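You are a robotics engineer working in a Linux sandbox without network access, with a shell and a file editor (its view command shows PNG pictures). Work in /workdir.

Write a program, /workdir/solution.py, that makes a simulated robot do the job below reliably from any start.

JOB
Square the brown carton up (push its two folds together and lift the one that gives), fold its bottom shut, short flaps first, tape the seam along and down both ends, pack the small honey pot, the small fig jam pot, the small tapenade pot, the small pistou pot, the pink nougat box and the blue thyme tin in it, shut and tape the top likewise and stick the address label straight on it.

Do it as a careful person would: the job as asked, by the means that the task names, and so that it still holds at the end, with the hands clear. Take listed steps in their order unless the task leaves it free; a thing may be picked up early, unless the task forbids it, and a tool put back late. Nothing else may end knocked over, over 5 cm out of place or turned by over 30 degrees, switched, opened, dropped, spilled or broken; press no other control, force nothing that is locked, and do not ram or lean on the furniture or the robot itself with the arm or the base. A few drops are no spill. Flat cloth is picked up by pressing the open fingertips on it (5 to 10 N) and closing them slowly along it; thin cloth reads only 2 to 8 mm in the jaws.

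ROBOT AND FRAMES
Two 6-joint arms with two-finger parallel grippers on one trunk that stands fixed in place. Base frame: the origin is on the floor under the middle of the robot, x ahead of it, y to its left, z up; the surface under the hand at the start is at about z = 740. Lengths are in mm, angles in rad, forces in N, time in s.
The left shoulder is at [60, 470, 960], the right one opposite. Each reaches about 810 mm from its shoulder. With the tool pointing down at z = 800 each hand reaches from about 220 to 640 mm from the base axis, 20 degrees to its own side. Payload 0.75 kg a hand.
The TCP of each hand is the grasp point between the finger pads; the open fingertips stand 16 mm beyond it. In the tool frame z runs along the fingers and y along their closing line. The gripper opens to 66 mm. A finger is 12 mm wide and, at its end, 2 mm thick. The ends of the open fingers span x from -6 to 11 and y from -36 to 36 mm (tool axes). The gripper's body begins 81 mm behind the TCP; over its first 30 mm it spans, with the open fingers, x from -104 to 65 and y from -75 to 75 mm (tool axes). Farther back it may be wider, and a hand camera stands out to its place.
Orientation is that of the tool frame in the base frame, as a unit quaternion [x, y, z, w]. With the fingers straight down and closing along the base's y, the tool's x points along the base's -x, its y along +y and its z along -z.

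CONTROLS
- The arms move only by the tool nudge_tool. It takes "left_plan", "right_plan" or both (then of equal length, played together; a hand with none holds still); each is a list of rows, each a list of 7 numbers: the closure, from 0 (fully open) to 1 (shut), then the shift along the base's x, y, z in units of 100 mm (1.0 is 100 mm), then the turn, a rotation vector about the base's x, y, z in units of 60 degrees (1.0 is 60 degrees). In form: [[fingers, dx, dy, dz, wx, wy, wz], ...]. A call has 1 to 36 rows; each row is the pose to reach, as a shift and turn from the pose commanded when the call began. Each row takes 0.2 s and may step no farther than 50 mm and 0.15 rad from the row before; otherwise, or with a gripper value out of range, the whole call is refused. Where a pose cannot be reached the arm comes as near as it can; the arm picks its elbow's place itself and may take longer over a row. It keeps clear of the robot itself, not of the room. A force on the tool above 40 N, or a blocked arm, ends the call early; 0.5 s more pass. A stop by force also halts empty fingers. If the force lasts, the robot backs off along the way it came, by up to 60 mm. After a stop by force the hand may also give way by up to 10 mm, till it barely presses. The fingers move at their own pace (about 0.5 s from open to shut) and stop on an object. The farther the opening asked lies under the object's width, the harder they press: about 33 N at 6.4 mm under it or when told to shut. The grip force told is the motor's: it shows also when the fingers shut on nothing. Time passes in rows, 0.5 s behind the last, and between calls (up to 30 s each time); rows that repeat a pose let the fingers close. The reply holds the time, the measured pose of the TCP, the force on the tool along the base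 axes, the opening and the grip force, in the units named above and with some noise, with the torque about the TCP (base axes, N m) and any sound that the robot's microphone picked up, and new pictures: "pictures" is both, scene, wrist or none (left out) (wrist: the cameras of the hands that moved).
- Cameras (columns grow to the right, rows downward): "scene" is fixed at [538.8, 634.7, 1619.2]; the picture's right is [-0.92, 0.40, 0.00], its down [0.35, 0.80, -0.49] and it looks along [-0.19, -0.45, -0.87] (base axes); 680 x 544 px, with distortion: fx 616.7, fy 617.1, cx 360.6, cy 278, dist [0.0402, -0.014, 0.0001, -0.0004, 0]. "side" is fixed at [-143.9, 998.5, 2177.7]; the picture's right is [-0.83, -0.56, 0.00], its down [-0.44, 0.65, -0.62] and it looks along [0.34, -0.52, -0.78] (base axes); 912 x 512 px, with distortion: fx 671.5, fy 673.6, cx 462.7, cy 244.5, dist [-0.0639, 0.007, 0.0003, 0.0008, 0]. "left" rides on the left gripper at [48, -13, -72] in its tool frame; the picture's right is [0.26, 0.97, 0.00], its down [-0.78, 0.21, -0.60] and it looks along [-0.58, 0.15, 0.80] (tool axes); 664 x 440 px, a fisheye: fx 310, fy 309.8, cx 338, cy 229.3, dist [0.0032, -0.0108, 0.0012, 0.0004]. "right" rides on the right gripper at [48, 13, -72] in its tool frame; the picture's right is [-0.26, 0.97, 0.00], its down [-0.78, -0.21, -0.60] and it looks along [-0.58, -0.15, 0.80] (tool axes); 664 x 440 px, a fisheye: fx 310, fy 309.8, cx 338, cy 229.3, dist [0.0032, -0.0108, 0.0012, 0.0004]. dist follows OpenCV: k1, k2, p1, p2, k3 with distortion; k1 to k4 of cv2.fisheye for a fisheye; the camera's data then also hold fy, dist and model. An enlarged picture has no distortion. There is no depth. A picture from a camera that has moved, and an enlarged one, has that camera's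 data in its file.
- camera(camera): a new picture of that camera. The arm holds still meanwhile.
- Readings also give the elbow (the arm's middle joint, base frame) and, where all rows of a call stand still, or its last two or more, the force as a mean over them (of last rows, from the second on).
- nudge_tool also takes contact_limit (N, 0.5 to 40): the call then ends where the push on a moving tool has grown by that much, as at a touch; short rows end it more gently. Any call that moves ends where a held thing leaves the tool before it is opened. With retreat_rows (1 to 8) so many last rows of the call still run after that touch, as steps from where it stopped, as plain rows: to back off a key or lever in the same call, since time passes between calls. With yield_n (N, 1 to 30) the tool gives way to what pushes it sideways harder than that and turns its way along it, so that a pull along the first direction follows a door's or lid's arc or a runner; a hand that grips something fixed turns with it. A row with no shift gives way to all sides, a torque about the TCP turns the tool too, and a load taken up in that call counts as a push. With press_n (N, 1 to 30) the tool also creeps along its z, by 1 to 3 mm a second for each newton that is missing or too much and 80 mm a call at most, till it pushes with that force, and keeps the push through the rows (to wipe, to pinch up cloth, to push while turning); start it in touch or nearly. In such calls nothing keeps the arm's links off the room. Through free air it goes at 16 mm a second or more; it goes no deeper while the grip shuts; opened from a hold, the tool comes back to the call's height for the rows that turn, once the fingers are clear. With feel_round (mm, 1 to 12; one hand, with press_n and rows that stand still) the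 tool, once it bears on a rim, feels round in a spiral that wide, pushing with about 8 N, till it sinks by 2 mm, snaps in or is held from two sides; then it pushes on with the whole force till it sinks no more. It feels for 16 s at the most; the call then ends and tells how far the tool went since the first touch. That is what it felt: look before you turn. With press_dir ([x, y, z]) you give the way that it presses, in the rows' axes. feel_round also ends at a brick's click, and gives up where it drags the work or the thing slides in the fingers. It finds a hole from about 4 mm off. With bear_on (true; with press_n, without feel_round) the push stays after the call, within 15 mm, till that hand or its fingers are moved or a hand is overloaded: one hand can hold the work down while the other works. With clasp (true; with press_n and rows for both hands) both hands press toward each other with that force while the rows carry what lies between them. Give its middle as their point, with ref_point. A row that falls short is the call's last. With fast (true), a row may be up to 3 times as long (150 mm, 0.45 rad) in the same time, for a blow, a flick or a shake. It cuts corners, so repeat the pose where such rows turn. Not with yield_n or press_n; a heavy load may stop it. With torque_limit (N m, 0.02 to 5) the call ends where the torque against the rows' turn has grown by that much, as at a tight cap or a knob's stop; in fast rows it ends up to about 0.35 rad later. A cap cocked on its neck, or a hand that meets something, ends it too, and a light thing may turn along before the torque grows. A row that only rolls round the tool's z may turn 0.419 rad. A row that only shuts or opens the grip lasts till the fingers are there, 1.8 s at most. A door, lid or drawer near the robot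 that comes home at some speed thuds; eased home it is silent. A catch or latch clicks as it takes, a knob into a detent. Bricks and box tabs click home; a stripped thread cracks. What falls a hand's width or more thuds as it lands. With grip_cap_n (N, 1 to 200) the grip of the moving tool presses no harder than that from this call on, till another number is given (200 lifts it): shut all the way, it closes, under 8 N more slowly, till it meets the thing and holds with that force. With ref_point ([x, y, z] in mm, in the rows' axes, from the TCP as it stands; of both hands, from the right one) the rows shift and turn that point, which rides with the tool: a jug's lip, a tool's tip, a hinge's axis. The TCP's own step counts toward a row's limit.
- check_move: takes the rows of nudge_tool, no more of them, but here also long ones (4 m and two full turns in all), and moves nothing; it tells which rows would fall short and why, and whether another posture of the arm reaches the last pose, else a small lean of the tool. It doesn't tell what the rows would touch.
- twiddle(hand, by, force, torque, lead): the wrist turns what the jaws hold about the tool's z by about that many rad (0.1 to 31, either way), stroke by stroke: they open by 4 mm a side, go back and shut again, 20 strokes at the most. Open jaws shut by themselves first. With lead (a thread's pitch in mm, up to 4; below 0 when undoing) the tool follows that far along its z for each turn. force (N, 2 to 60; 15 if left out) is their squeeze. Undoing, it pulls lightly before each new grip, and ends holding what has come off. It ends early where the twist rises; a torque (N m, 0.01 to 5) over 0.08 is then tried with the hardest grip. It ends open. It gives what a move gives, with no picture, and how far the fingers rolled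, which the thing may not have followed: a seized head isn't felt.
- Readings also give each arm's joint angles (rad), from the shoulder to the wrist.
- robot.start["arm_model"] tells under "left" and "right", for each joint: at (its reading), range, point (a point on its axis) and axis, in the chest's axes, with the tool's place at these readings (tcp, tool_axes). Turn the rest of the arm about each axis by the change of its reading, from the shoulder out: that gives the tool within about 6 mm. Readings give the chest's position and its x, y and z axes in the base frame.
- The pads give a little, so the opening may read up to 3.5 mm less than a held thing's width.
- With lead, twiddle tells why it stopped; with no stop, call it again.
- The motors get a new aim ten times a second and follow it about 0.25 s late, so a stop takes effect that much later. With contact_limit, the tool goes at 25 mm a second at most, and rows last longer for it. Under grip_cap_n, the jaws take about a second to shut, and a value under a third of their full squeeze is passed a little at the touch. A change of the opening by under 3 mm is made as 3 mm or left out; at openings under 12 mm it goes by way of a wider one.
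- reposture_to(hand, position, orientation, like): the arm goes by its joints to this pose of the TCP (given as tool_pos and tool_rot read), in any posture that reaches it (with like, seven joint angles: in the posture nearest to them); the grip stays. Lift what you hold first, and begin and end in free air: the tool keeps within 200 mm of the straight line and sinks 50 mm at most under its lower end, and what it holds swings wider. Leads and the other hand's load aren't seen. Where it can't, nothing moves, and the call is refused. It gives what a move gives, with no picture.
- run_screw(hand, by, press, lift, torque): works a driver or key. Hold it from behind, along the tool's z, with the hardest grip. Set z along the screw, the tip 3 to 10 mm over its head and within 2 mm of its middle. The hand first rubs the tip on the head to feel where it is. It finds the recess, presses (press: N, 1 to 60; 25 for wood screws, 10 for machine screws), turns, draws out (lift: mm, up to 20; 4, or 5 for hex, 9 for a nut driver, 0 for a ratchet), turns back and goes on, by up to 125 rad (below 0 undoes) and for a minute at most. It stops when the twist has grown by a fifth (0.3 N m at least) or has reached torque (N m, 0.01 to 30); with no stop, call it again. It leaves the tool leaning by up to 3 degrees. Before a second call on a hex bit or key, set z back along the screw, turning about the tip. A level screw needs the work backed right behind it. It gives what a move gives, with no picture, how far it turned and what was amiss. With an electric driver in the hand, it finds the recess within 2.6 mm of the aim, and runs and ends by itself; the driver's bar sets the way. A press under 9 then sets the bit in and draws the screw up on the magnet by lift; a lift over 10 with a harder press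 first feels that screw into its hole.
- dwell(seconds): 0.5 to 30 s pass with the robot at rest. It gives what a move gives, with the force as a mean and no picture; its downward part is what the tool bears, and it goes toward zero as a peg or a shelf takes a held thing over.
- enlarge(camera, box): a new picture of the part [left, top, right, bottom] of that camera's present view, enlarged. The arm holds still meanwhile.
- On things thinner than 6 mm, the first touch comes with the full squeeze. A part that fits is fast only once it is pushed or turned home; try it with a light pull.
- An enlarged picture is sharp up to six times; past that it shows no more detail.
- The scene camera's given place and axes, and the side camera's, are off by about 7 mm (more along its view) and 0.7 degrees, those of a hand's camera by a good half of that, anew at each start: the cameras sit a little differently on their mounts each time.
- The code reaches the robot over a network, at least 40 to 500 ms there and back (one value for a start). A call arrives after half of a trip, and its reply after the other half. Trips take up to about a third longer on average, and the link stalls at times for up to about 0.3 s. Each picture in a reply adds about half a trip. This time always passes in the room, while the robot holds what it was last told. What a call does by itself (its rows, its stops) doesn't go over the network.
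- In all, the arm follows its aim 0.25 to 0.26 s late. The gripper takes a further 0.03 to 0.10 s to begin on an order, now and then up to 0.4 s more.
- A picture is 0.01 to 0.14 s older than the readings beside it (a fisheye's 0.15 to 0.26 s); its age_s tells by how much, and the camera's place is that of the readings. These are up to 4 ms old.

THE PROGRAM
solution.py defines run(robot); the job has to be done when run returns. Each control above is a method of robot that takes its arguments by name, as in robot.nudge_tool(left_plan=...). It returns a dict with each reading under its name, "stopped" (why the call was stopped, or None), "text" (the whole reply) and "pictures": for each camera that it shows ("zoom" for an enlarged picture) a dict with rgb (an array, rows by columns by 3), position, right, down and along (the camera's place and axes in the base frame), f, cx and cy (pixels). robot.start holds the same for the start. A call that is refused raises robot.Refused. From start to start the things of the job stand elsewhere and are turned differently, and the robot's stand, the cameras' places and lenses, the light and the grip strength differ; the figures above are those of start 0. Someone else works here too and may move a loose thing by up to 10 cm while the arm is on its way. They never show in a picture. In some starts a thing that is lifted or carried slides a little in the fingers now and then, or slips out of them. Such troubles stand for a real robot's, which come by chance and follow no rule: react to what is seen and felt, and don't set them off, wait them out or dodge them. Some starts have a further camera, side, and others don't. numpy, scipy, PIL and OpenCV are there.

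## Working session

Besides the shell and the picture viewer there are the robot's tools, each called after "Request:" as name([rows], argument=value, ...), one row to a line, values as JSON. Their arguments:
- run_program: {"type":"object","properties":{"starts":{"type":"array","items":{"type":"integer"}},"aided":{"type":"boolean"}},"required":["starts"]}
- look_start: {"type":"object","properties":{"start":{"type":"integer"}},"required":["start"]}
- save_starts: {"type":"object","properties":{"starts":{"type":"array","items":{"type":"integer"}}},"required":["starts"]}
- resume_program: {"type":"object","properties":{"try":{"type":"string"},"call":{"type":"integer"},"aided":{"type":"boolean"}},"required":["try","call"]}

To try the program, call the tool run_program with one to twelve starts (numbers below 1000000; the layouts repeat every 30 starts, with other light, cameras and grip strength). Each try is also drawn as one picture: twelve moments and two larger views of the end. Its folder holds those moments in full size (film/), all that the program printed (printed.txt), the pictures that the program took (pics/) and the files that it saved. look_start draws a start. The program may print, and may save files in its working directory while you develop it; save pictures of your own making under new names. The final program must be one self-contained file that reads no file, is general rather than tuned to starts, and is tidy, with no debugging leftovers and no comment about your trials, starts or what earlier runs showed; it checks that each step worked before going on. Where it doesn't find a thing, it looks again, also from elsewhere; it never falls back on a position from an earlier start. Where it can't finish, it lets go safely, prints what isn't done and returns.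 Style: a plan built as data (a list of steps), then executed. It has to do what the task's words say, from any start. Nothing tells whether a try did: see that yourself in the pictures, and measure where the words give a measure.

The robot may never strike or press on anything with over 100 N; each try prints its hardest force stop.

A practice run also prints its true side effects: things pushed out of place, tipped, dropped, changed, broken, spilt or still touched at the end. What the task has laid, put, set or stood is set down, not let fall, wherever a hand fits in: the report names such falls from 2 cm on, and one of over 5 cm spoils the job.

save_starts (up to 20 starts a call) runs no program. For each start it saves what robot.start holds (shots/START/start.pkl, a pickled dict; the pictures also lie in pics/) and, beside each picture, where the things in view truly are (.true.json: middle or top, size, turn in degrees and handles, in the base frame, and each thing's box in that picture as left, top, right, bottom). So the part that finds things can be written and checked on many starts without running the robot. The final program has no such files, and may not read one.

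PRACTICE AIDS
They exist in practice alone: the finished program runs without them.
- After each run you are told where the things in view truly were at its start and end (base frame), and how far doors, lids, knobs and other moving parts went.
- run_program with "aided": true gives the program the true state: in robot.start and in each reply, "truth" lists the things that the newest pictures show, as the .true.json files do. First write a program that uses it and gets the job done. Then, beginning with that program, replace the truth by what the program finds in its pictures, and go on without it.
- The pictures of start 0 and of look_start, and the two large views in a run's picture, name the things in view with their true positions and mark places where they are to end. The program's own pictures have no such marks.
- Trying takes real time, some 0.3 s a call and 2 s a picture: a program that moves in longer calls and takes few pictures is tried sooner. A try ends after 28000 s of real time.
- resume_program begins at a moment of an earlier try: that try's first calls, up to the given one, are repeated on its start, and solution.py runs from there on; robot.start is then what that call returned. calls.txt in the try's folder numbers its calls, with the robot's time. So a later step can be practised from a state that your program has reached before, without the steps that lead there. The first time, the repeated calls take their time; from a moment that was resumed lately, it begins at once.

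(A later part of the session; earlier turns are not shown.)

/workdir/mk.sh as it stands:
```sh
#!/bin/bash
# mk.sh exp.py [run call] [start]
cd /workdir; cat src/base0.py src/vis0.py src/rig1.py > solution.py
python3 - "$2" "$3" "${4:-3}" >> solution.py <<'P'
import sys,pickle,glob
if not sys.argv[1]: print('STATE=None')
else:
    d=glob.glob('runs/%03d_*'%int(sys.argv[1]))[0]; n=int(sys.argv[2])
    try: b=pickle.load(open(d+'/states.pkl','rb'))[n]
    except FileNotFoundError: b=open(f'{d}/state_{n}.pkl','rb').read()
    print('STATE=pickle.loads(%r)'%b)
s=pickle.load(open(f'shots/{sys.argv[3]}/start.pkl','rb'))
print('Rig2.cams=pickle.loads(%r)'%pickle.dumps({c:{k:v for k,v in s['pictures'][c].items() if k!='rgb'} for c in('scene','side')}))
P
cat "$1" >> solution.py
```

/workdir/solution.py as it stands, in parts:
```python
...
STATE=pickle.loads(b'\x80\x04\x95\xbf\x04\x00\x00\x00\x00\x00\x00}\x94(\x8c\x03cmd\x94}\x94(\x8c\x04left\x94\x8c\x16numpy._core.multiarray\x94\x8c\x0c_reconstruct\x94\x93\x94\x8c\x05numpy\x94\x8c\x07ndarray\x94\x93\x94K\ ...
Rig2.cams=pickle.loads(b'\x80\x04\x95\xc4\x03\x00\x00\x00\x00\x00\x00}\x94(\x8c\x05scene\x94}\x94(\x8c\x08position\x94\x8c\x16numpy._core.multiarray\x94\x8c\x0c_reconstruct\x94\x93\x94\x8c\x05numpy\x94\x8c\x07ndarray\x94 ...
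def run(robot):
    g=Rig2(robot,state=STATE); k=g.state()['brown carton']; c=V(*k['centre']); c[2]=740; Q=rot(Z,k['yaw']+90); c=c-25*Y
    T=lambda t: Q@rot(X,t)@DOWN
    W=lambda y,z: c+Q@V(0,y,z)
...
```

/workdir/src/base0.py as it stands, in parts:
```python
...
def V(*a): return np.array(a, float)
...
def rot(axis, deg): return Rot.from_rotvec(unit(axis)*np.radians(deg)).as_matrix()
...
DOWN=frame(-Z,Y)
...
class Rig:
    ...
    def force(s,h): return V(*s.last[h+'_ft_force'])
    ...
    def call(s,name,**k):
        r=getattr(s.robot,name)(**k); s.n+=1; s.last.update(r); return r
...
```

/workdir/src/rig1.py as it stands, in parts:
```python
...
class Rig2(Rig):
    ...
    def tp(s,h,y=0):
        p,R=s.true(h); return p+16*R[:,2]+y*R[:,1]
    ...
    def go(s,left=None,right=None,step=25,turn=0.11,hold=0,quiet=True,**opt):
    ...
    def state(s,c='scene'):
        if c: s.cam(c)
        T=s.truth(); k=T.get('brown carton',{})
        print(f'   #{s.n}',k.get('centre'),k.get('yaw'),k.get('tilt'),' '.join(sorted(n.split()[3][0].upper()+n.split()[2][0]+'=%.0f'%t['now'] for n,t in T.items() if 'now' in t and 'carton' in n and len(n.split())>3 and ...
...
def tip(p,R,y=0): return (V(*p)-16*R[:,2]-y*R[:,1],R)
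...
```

Request:
resume_program(try="runs/023_start3", call=18, aided=true)

```text
start 3: the program ran to its end; ended at 69 s after 12 calls; force stops 0; side effects: pc carton back is still touched; picture: runs/025_start3/film.png
truly, at the start (base frame, mm): brown carton middle [440.0, 125.0, 742.0], turned -90.0 degrees; small honey pot middle [395.0, 328.0, 769.0], turned -179.0 degrees; brown carton inside top [400.0, 125.0, 838.0], turned -90.0 degrees; small fig jam pot middle [307.0, 326.0, 769.0], turned -179.0 degrees; small tapenade pot middle [393.0, 410.0, 769.0], turned -179.0 degrees; small pistou pot middle [305.0, 408.0, 769.0], turned -179.0 degrees; pink nougat box middle [392.0, 492.0, 762.0], turned -179.0 degrees; blue thyme tin middle [304.0, 490.0, 765.0], turned -179.0 degrees; address label middle [492.0, -265.0, 815.0], turned -90.0 degrees; brown carton back bottom flap middle [346.0, -65.0, 752.0], turned to 0.0 degrees (shut 90.0, open 0.0); brown carton back wall middle [440.0, -65.0, 752.0], turned to 178.0 degrees (shut 90.0, open 0.0); brown carton left bottom flap middle [350.0, 135.0, 749.0], turned to 0.0 degrees (shut 90.0, open 0.0); brown carton front bottom flap middle [346.0, 125.0, 742.0], turned to 0.0 degrees (shut 90.0, open 0.0); brown carton left wall middle [440.0, 135.0, 749.0], turned to 2.0 degrees (shut 90.0, open 0.0); preserves board middle [349.0, 409.0, 744.0], turned -179.0 degrees; brown carton back top flap middle [534.0, -65.0, 752.0], turned to 0.0 degrees (shut 90.0, open 0.0)
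truly, at the end (base frame, mm): small honey pot middle [395.0, 328.0, 769.0], turned -179.0 degrees; brown carton inside top [364.0, 26.0, 838.0], turned -91.0 degrees; small fig jam pot middle [307.0, 326.0, 769.0], turned -179.0 degrees; small tapenade pot middle [393.0, 410.0, 769.0], turned -179.0 degrees; small pistou pot middle [305.0, 408.0, 769.0], turned -179.0 degrees; pink nougat box middle [392.0, 492.0, 762.0], turned -179.0 degrees; blue thyme tin middle [304.0, 490.0, 765.0], turned -179.0 degrees; address label middle [492.0, -265.0, 815.0], turned -90.0 degrees; brown carton back wall middle [400.0, -100.0, 888.0], turned to 131.5 degrees (shut 90.0, open 0.0); brown carton right wall middle [399.0, -144.0, 814.0], turned to 48.5 degrees (shut 90.0, open 0.0); brown carton back top flap middle [494.0, -103.0, 888.0], turned to 0.0 degrees (shut 90.0, open 0.0); brown carton back bottom flap middle [306.0, -98.0, 888.0], turned to 0.0 degrees (shut 90.0, open 0.0); brown carton right top flap middle [489.0, -146.0, 814.0], turned to 0.0 degrees (shut 90.0, open 0.0); brown carton right bottom flap middle [309.0, -142.0, 814.0], turned to -0.0 degrees (shut 90.0, open 0.0); label feeder middle [520.0, -265.0, 777.0], turned -90.0 degrees; red tape gun middle [440.0, -400.0, 769.0], turned 0.0 degrees
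truly, parts that move: brown carton back bottom flap turns from 90 (shut) to 0 (open) degrees: 0 at the start, 0 to 0 on the way, 0 at the end; brown carton back wall turns from 90 (shut) to 0 (open) degrees: 178 at the start, 69.4 to 178 on the way, 131.5 at the end; brown carton left bottom flap turns from 90 (shut) to 0 (open) degrees: 0 at the start, 0 to 0 on the way, 0 at the end; brown carton front bottom flap turns from 90 (shut) to 0 (open) degrees: 0 at the start, 0 to 0 on the way, 0 at the end; brown carton left wall turns from 90 (shut) to 0 (open) degrees: 2 at the start, 2 to 110.6 on the way, 89.6 at the end; brown carton back top flap turns from 90 (shut) to 0 (open) degrees: 0 at the start, 0 to 0 on the way, 0 at the end; brown carton right wall turns from 90 (shut) to 0 (open) degrees: 52.8 at the start, 48.5 to 110.6 on the way, 48.5 at the end; brown carton left top flap turns from 90 (shut) to 0 (open) degrees: 0 at the start, 0 to 0 on the way, 0 at the end
   #19 [396.0, 49.0, 743.0] -91.0 1 Wb=127 Wl=53 Wr=53
  r [   3.  -188.1  175.2] [ 6.2 -5.   4.1] [-0.2 -4.8 -0.6]   #20 [404.0, 23.0, 743.0] -92.0 1 Wb=115 Wl=65 Wr=65
  r [   4.9 -138.9  191.3] [ 7.3 -2.7 10.6] [-4.8 -7.4  7.1]   #21 [404.0, 22.0, 744.0] -92.0 1 Wb=99 Wl=81 Wr=81
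  r [   5.5 -117.8  193.6] [ 7.6  4.8 23.1] [-4.8 -6.3 14.4]   #22 [404.0, 22.0, 744.0] -92.0 1 Wb=92 Wl=88 Wr=88
  r [  -2.2 -114.9  194. ] [ 8.   5.7 23.4] [-2.3 -5.1 14.6]   #24 [403.0, 22.0, 742.0] -92.0 0 Wb=93 Wl=87 Wr=87
  r [ -1.5 -80.7 192.7] [ 0.1  9.3 17.9] [-5.7 -4.3  9.6]   #25 [403.0, 22.0, 742.0] -92.0 0 Wb=83 Wl=97 Wr=97
  r [ -0.9 -37.  181.9] [-0.   9.2 16.8] [-4.9 -3.6  7.5]   #26 [403.0, 22.0, 742.0] -92.0 0 Wb=69 Wl=111 Wr=111
  r [  -1.5 -105.   195. ] [0.4 0.  1.5] [6.5 7.3 0.1]   #27 [403.0, 22.0, 742.0] -92.0 0 Wb=90 Wl=90 Wr=90
  r [  -1.7 -169.9  182.2] [1.3 0.  0.2] [8.  5.2 0.4]   #28 [403.0, 23.0, 742.0] -92.0 0 Wb=111 Wr=69
  r [  -3.1 -226.9  148.5] [ 0.8  0.2 -0.6] [ 7.7  4.  -1.6]   #29 [403.0, 25.0, 742.0] -91.0 0 Wb=131 Wr=49
   #30 None None None Wb=131 Wr=49
```

```bash
cd /workdir; cat > exp/e11.py <<'E'
def run(robot):
    g=Rig2(robot,state=STATE); g.state(); c=V(403,22,740)
    p,R=g.aim['right']
    g.go(right=(p+V(0,10,50),R),step=25); g.state(None)
    for t in (.5,.5,2,8): g.call('dwell',seconds=t); g.state(None)
    g.state()
E
./mk.sh exp/e11.py 25 26
```

```text
(no output)
```

Request:
resume_program(try="runs/025_start3", call=26, aided=true)

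```text
start 3: the program ran to its end; ended at 76 s after 7 calls; force stops 0; side effects: none; picture: runs/026_start3/film.png
truly, at the start (base frame, mm): brown carton middle [440.0, 125.0, 742.0], turned -90.0 degrees; small honey pot middle [395.0, 328.0, 769.0], turned -179.0 degrees; brown carton inside top [400.0, 125.0, 838.0], turned -90.0 degrees; small fig jam pot middle [307.0, 326.0, 769.0], turned -179.0 degrees; small tapenade pot middle [393.0, 410.0, 769.0], turned -179.0 degrees; small pistou pot middle [305.0, 408.0, 769.0], turned -179.0 degrees; pink nougat box middle [392.0, 492.0, 762.0], turned -179.0 degrees; blue thyme tin middle [304.0, 490.0, 765.0], turned -179.0 degrees; address label middle [492.0, -265.0, 815.0], turned -90.0 degrees; brown carton back bottom flap middle [346.0, -65.0, 752.0], turned to 0.0 degrees (shut 90.0, open 0.0); brown carton back wall middle [440.0, -65.0, 752.0], turned to 178.0 degrees (shut 90.0, open 0.0); brown carton left bottom flap middle [350.0, 135.0, 749.0], turned to 0.0 degrees (shut 90.0, open 0.0); brown carton front bottom flap middle [346.0, 125.0, 742.0], turned to 0.0 degrees (shut 90.0, open 0.0); brown carton left wall middle [440.0, 135.0, 749.0], turned to 2.0 degrees (shut 90.0, open 0.0); preserves board middle [349.0, 409.0, 744.0], turned -179.0 degrees; brown carton back top flap middle [534.0, -65.0, 752.0], turned to 0.0 degrees (shut 90.0, open 0.0)
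truly, at the end (base frame, mm): small honey pot middle [395.0, 328.0, 769.0], turned -179.0 degrees; brown carton inside top [364.0, 27.0, 838.0], turned -92.0 degrees; small fig jam pot middle [307.0, 326.0, 769.0], turned -179.0 degrees; small tapenade pot middle [393.0, 410.0, 769.0], turned -179.0 degrees; small pistou pot middle [305.0, 408.0, 769.0], turned -179.0 degrees; pink nougat box middle [392.0, 492.0, 762.0], turned -179.0 degrees; blue thyme tin middle [304.0, 490.0, 765.0], turned -179.0 degrees; address label middle [492.0, -265.0, 815.0], turned -90.0 degrees; brown carton back wall middle [399.0, -129.0, 855.0], turned to 144.8 degrees (shut 90.0, open 0.0); brown carton left wall middle [404.0, 55.0, 800.0], turned to 35.2 degrees (shut 90.0, open 0.0); brown carton back top flap middle [493.0, -131.0, 855.0], turned to 0.0 degrees (shut 90.0, open 0.0); brown carton left top flap middle [494.0, 52.0, 800.0], turned to 0.0 degrees (shut 90.0, open 0.0); brown carton back bottom flap middle [305.0, -126.0, 855.0], turned to 0.0 degrees (shut 90.0, open 0.0); brown carton left bottom flap middle [314.0, 57.0, 800.0], turned to 0.0 degrees (shut 90.0, open 0.0); brown carton right wall middle [399.0, -158.0, 797.0], turned to 35.2 degrees (shut 90.0, open 0.0); brown carton front top flap middle [497.0, 24.0, 742.0], turned to 0.2 degrees (shut 90.0, open 0.0)
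truly, parts that move: brown carton back bottom flap turns from 90 (shut) to 0 (open) degrees: 0 at the start, 0 to 0 on the way, 0 at the end; brown carton back wall turns from 90 (shut) to 0 (open) degrees: 178 at the start, 69.4 to 178 on the way, 144.8 at the end; brown carton left bottom flap turns from 90 (shut) to 0 (open) degrees: 0 at the start, 0 to 0 on the way, 0 at the end; brown carton front bottom flap turns from 90 (shut) to 0 (open) degrees: 0 at the start, 0 to 0 on the way, 0 at the end; brown carton left wall turns from 90 (shut) to 0 (open) degrees: 2 at the start, 2 to 110.6 on the way, 35.2 at the end; brown carton back top flap turns from 90 (shut) to 0 (open) degrees: 0 at the start, 0 to 0 on the way, 0 at the end; brown carton right wall turns from 90 (shut) to 0 (open) degrees: 52.8 at the start, 35.2 to 110.6 on the way, 35.2 at the end; brown carton left top flap turns from 90 (shut) to 0 (open) degrees: 0 at the start, 0 to 0 on the way, 0 at the end
   #27 [403.0, 22.0, 742.0] -92.0 0 Wb=69 Wl=111 Wr=111
   #28 [403.0, 26.0, 742.0] -92.0 0 Wb=123 Wl=57 Wr=57
   #29 [403.0, 26.0, 742.0] -92.0 0 Wb=145 Wl=35 Wr=35
   #30 [403.0, 26.0, 742.0] -92.0 0 Wb=145 Wl=35 Wr=35
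   #31 [403.0, 26.0, 742.0] -92.0 0 Wb=145 Wl=35 Wr=35
   #32 [403.0, 26.0, 742.0] -92.0 0 Wb=145 Wl=35 Wr=35
   #33 None None None Wb=145 Wl=35 Wr=35
```

```bash
cd /workdir; cat > exp/e11.py <<'E'
def run(robot):
    g=Rig2(robot,state=STATE); g.state(); c=V(403,22,740); Q=rot(Z,-2)
    T=lambda t: Q@rot(X,t)@DOWN
    W=lambda y,z: c+Q@V(0,y,z)
    def P(): print('  r',g.tp('right',-33)-c,g.tp('right',-33)-g.aim['right'][0]-g.aim['right'][1]@V(0,-33,16),g.force('right'),end=''); g.state(None)
    def C(a,s=0): a=np.radians(a); return W(-105-(190-s)*np.cos(a),3.5+(190-s)*np.sin(a))
    g.call('dwell',seconds=30); P()
    p,R=g.aim['right']
    g.go(right=[tip(C(a,5),T(30),-33) for a in (105,97,90)],step=6); P()
    g.go(right=tip(C(90,-50),T(30),-33),step=25); g.state(None)
    for t in (.5,2): g.call('dwell',seconds=t); g.state(None)
E
./mk.sh exp/e11.py 25 26
```

```text
(no output)
```

Request:
resume_program(try="runs/025_start3", call=26, aided=true)

```text
start 3: the program ran to its end; ended at 99 s after 6 calls; force stops 0; side effects: none; picture: runs/027_start3/film.png
truly, at the start (base frame, mm): brown carton middle [440.0, 125.0, 742.0], turned -90.0 degrees; small honey pot middle [395.0, 328.0, 769.0], turned -179.0 degrees; brown carton inside top [400.0, 125.0, 838.0], turned -90.0 degrees; small fig jam pot middle [307.0, 326.0, 769.0], turned -179.0 degrees; small tapenade pot middle [393.0, 410.0, 769.0], turned -179.0 degrees; small pistou pot middle [305.0, 408.0, 769.0], turned -179.0 degrees; pink nougat box middle [392.0, 492.0, 762.0], turned -179.0 degrees; blue thyme tin middle [304.0, 490.0, 765.0], turned -179.0 degrees; address label middle [492.0, -265.0, 815.0], turned -90.0 degrees; brown carton back bottom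 flap middle [346.0, -65.0, 752.0], turned to 0.0 degrees (shut 90.0, open 0.0); brown carton back wall middle [440.0, -65.0, 752.0], turned to 178.0 degrees (shut 90.0, open 0.0); brown carton left bottom flap middle [350.0, 135.0, 749.0], turned to 0.0 degrees (shut 90.0, open 0.0); brown carton front bottom flap middle [346.0, 125.0, 742.0], turned to 0.0 degrees (shut 90.0, open 0.0); brown carton left wall middle [440.0, 135.0, 749.0], turned to 2.0 degrees (shut 90.0, open 0.0); preserves board middle [349.0, 409.0, 744.0], turned -179.0 degrees; brown carton back top flap middle [534.0, -65.0, 752.0], turned to 0.0 degrees (shut 90.0, open 0.0)
truly, at the end (base frame, mm): small honey pot middle [395.0, 328.0, 769.0], turned -179.0 degrees; brown carton inside top [363.0, 22.0, 838.0], turned -92.0 degrees; small fig jam pot middle [307.0, 326.0, 769.0], turned -179.0 degrees; small tapenade pot middle [393.0, 410.0, 769.0], turned -179.0 degrees; small pistou pot middle [305.0, 408.0, 769.0], turned -179.0 degrees; pink nougat box middle [392.0, 492.0, 762.0], turned -179.0 degrees; blue thyme tin middle [304.0, 490.0, 765.0], turned -179.0 degrees; address label middle [492.0, -265.0, 815.0], turned -90.0 degrees; brown carton back wall middle [398.0, -112.0, 881.0], turned to 134.5 degrees (shut 90.0, open 0.0); brown carton back top flap middle [492.0, -115.0, 881.0], turned to 0.0 degrees (shut 90.0, open 0.0); brown carton back bottom flap middle [304.0, -109.0, 881.0], turned to 0.0 degrees (shut 90.0, open 0.0); brown carton right wall middle [397.0, -152.0, 810.0], turned to 45.5 degrees (shut 90.0, open 0.0); brown carton left wall middle [404.0, 61.0, 813.0], turned to 45.5 degrees (shut 90.0, open 0.0); brown carton right top flap middle [487.0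, -155.0, 810.0], turned to 0.0 degrees (shut 90.0, open 0.0); brown carton right bottom flap middle [307.0, -149.0, 810.0], turned to -0.0 degrees (shut 90.0, open 0.0); brown carton left top flap middle [493.0, 58.0, 813.0], turned to 0.0 degrees (shut 90.0, open 0.0)
truly, parts that move: brown carton back bottom flap turns from 90 (shut) to 0 (open) degrees: 0 at the start, 0 to 0 on the way, 0 at the end; brown carton back wall turns from 90 (shut) to 0 (open) degrees: 178 at the start, 68.6 to 178 on the way, 134.5 at the end; brown carton left bottom flap turns from 90 (shut) to 0 (open) degrees: 0 at the start, 0 to 0 on the way, 0 at the end; brown carton front bottom flap turns from 90 (shut) to 0 (open) degrees: 0 at the start, 0 to 0 on the way, 0 at the end; brown carton left wall turns from 90 (shut) to 0 (open) degrees: 2 at the start, 2 to 111.4 on the way, 45.5 at the end; brown carton back top flap turns from 90 (shut) to 0 (open) degrees: 0 at the start, 0 to 0 on the way, 0 at the end; brown carton right wall turns from 90 (shut) to 0 (open) degrees: 110.6 at the start, 45.5 to 111.4 on the way, 45.5 at the end; brown carton right top flap turns from 90 (shut) to 0 (open) degrees: 0 at the start, 0 to 0 on the way, 0 at the end
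   #27 [403.0, 22.0, 742.0] -92.0 0 Wb=69 Wl=111 Wr=111
  r [ -0.1 -35.9 181.3] [-0.3 10.3 16.2] [-0.1  0.2  7.9]   #28 [403.0, 21.0, 742.0] -92.0 0 Wb=69 Wl=111 Wr=111
  r [  -2.  -103.5  194.5] [1.7 1.4 6. ] [6.7 6.9 3.8]   #29 [403.0, 21.0, 742.0] -92.0 0 Wb=90 Wl=90 Wr=90
   #30 [402.0, 21.0, 742.0] -92.0 0 Wb=132 Wl=48 Wr=48
   #31 [402.0, 21.0, 742.0] -92.0 0 Wb=134 Wl=46 Wr=46
   #32 [402.0, 21.0, 742.0] -92.0 0 Wb=134 Wl=46 Wr=46
```

```bash
cd /workdir
cat > exp/e11.py <<'E'
def run(robot):
    g=Rig2(robot,state=STATE); g.state(); c=V(403,22,740); Q=rot(Z,-2)
    T=lambda t: Q@rot(X,t)@DOWN
    W=lambda y,z: c+Q@V(0,y,z)
    def P(): print('  r',g.tp('right',-33)-c,g.tp('right',-33)-g.aim['right'][0]-g.aim['right'][1]@V(0,-33,16),g.force('right'),end=''); g.state(None)
    def C(a,s=0): a=np.radians(a); return W(-105-(190-s)*np.cos(a),3.5+(190-s)*np.sin(a))
    for a in (125,140,150):
        g.go(right=tip(C(a,10)-4*Z,T(25),-33),step=8); P()
    for aa in ((140,130,120),(110,100),(90,),(80,),(70,)):
        g.go(right=[tip(C(a,-1),T(25),-33) for a in aa],step=8); P()
    g.go(right=tip(C(70,-50),T(30),-33),step=25); g.state()
E
./mk.sh exp/e11.py 25 26
```

```text
(no output)
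```

Request:
resume_program(try="runs/025_start3", call=26, aided=true)

```text
start 3: the program ran to its end; ended at 80 s after 11 calls; force stops 0; side effects: none; picture: runs/028_start3/film.png
truly, at the start (base frame, mm): brown carton middle [440.0, 125.0, 742.0], turned -90.0 degrees; small honey pot middle [395.0, 328.0, 769.0], turned -179.0 degrees; brown carton inside top [400.0, 125.0, 838.0], turned -90.0 degrees; small fig jam pot middle [307.0, 326.0, 769.0], turned -179.0 degrees; small tapenade pot middle [393.0, 410.0, 769.0], turned -179.0 degrees; small pistou pot middle [305.0, 408.0, 769.0], turned -179.0 degrees; pink nougat box middle [392.0, 492.0, 762.0], turned -179.0 degrees; blue thyme tin middle [304.0, 490.0, 765.0], turned -179.0 degrees; address label middle [492.0, -265.0, 815.0], turned -90.0 degrees; brown carton back bottom flap middle [346.0, -65.0, 752.0], turned to 0.0 degrees (shut 90.0, open 0.0); brown carton back wall middle [440.0, -65.0, 752.0], turned to 178.0 degrees (shut 90.0, open 0.0); brown carton left bottom flap middle [350.0, 135.0, 749.0], turned to 0.0 degrees (shut 90.0, open 0.0); brown carton front bottom flap middle [346.0, 125.0, 742.0], turned to 0.0 degrees (shut 90.0, open 0.0); brown carton left wall middle [440.0, 135.0, 749.0], turned to 2.0 degrees (shut 90.0, open 0.0); preserves board middle [349.0, 409.0, 744.0], turned -179.0 degrees; brown carton back top flap middle [534.0, -65.0, 752.0], turned to 0.0 degrees (shut 90.0, open 0.0)
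truly, at the end (base frame, mm): brown carton middle [405.0, 26.0, 742.0], turned -92.0 degrees; small honey pot middle [395.0, 328.0, 769.0], turned -179.0 degrees; small fig jam pot middle [307.0, 326.0, 769.0], turned -179.0 degrees; small tapenade pot middle [393.0, 410.0, 769.0], turned -179.0 degrees; small pistou pot middle [305.0, 408.0, 769.0], turned -179.0 degrees; pink nougat box middle [392.0, 492.0, 762.0], turned -179.0 degrees; blue thyme tin middle [304.0, 490.0, 765.0], turned -179.0 degrees; address label middle [492.0, -265.0, 815.0], turned -90.0 degrees; brown carton right wall middle [401.0, -83.0, 839.0], turned to 88.6 degrees (shut 90.0, open 0.0); brown carton back wall middle [405.0, 22.0, 935.0], turned to 91.4 degrees (shut 90.0, open 0.0); brown carton right bottom flap middle [311.0, -79.0, 838.0], turned to -0.0 degrees (shut 90.0, open 0.0); brown carton right top flap middle [491.0, -86.0, 838.0], turned to 0.0 degrees (shut 90.0, open 0.0); brown carton back bottom flap middle [311.0, 25.0, 935.0], turned to 0.0 degrees (shut 90.0, open 0.0); brown carton back top flap middle [499.0, 18.0, 935.0], turned to 0.0 degrees (shut 90.0, open 0.0); brown carton left wall middle [409.0, 131.0, 839.0], turned to 88.6 degrees (shut 90.0, open 0.0); label feeder middle [520.0, -265.0, 777.0], turned -90.0 degrees
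truly, parts that move: brown carton back bottom flap turns from 90 (shut) to 0 (open) degrees: 0 at the start, 0 to 0 on the way, 0 at the end; brown carton back wall turns from 90 (shut) to 0 (open) degrees: 178 at the start, 45 to 178 on the way, 91.4 at the end; brown carton left bottom flap turns from 90 (shut) to 0 (open) degrees: 0 at the start, 0 to 0 on the way, 0 at the end; brown carton front bottom flap turns from 90 (shut) to 0 (open) degrees: 0 at the start, 0 to 0 on the way, 0 at the end; brown carton left wall turns from 90 (shut) to 0 (open) degrees: 2 at the start, 2 to 135 on the way, 88.6 at the end; brown carton back top flap turns from 90 (shut) to 0 (open) degrees: 0 at the start, 0 to 0 on the way, 0 at the end; brown carton right wall turns from 90 (shut) to 0 (open) degrees: 110.6 at the start, 88.6 to 135 on the way, 88.6 at the end; brown carton right top flap turns from 90 (shut) to 0 (open) degrees: 0 at the start, 0 to 0 on the way, 0 at the end
   #27 [403.0, 22.0, 742.0] -92.0 0 Wb=69 Wl=111 Wr=111
  r [ -1.4   1.3 151.2] [-1.3  3.1  4.2] [ -9.1 -10.1   0.4]   #28 [400.0, 6.0, 742.0] -92.0 0 Wb=50 Wl=130 Wr=130
  r [  8.6  33.5 138.9] [ 7.5  0.7 23.7] [ -7.9 -14.4  12.1]   #29 [408.0, 25.0, 742.0] -92.0 0 Wb=45 Wl=135 Wr=135
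  r [ 16.9  55.3 138.4] [15.1  4.5 48.9] [-10.7 -19.4  22.2]   #30 [416.0, 47.0, 742.0] -92.0 0 Wb=45 Wl=135 Wr=135
  r [ -0.1  -7.7 171.3] [0.2 1.8 2.4] [10.3 13.3  2. ]   #31 [405.0, 26.0, 742.0] -92.0 0 Wb=61 Wl=119 Wr=119
  r [ -0.8 -71.4 192.5] [1.7 0.4 0.9] [9.  9.7 1.7]   #32 [405.0, 26.0, 742.0] -92.0 0 Wb=81 Wl=99 Wr=99
  r [  -3.3 -104.   195.2] [0.4 1.  0.7] [ 8.7  8.7 -0.1]   #33 [405.0, 26.0, 742.0] -92.0 0 Wb=91 Wl=89 Wr=89
  r [  -4.9 -137.7  192. ] [-0.1  0.4  0.4] [8.3 7.1 0.4]   #34 [405.0, 26.0, 742.0] -92.0 0 Wb=91 Wl=89 Wr=89
  r [  -6.  -169.5  182.8] [-0.1  0.8 -0.2] [ 7.3  7.  -1. ]   #35 [405.0, 26.0, 742.0] -92.0 0 Wb=91 Wr=89
   #37 [405.0, 26.0, 742.0] -92.0 0 Wb=91 Wl=89 Wr=89
```

```bash
cd /workdir && ls && ls exp src
```

```text
cal1.py
cal2.py
dev.py
exp
fr1.py
fr2.py
fr3.py
lay.py
mk.sh
mont.py
mv.py
pics
pr.sh
runs
shots
solution.py
src
start0
t1.py
t2.py
v
exp:
e1.py
e10.py
e11.py
e2.py
e3.py
e4.py
e5.py
e6.py
e7.py
e8.py
e9.py
t.py

src:
base0.py
rig1.py
vis0.py
```

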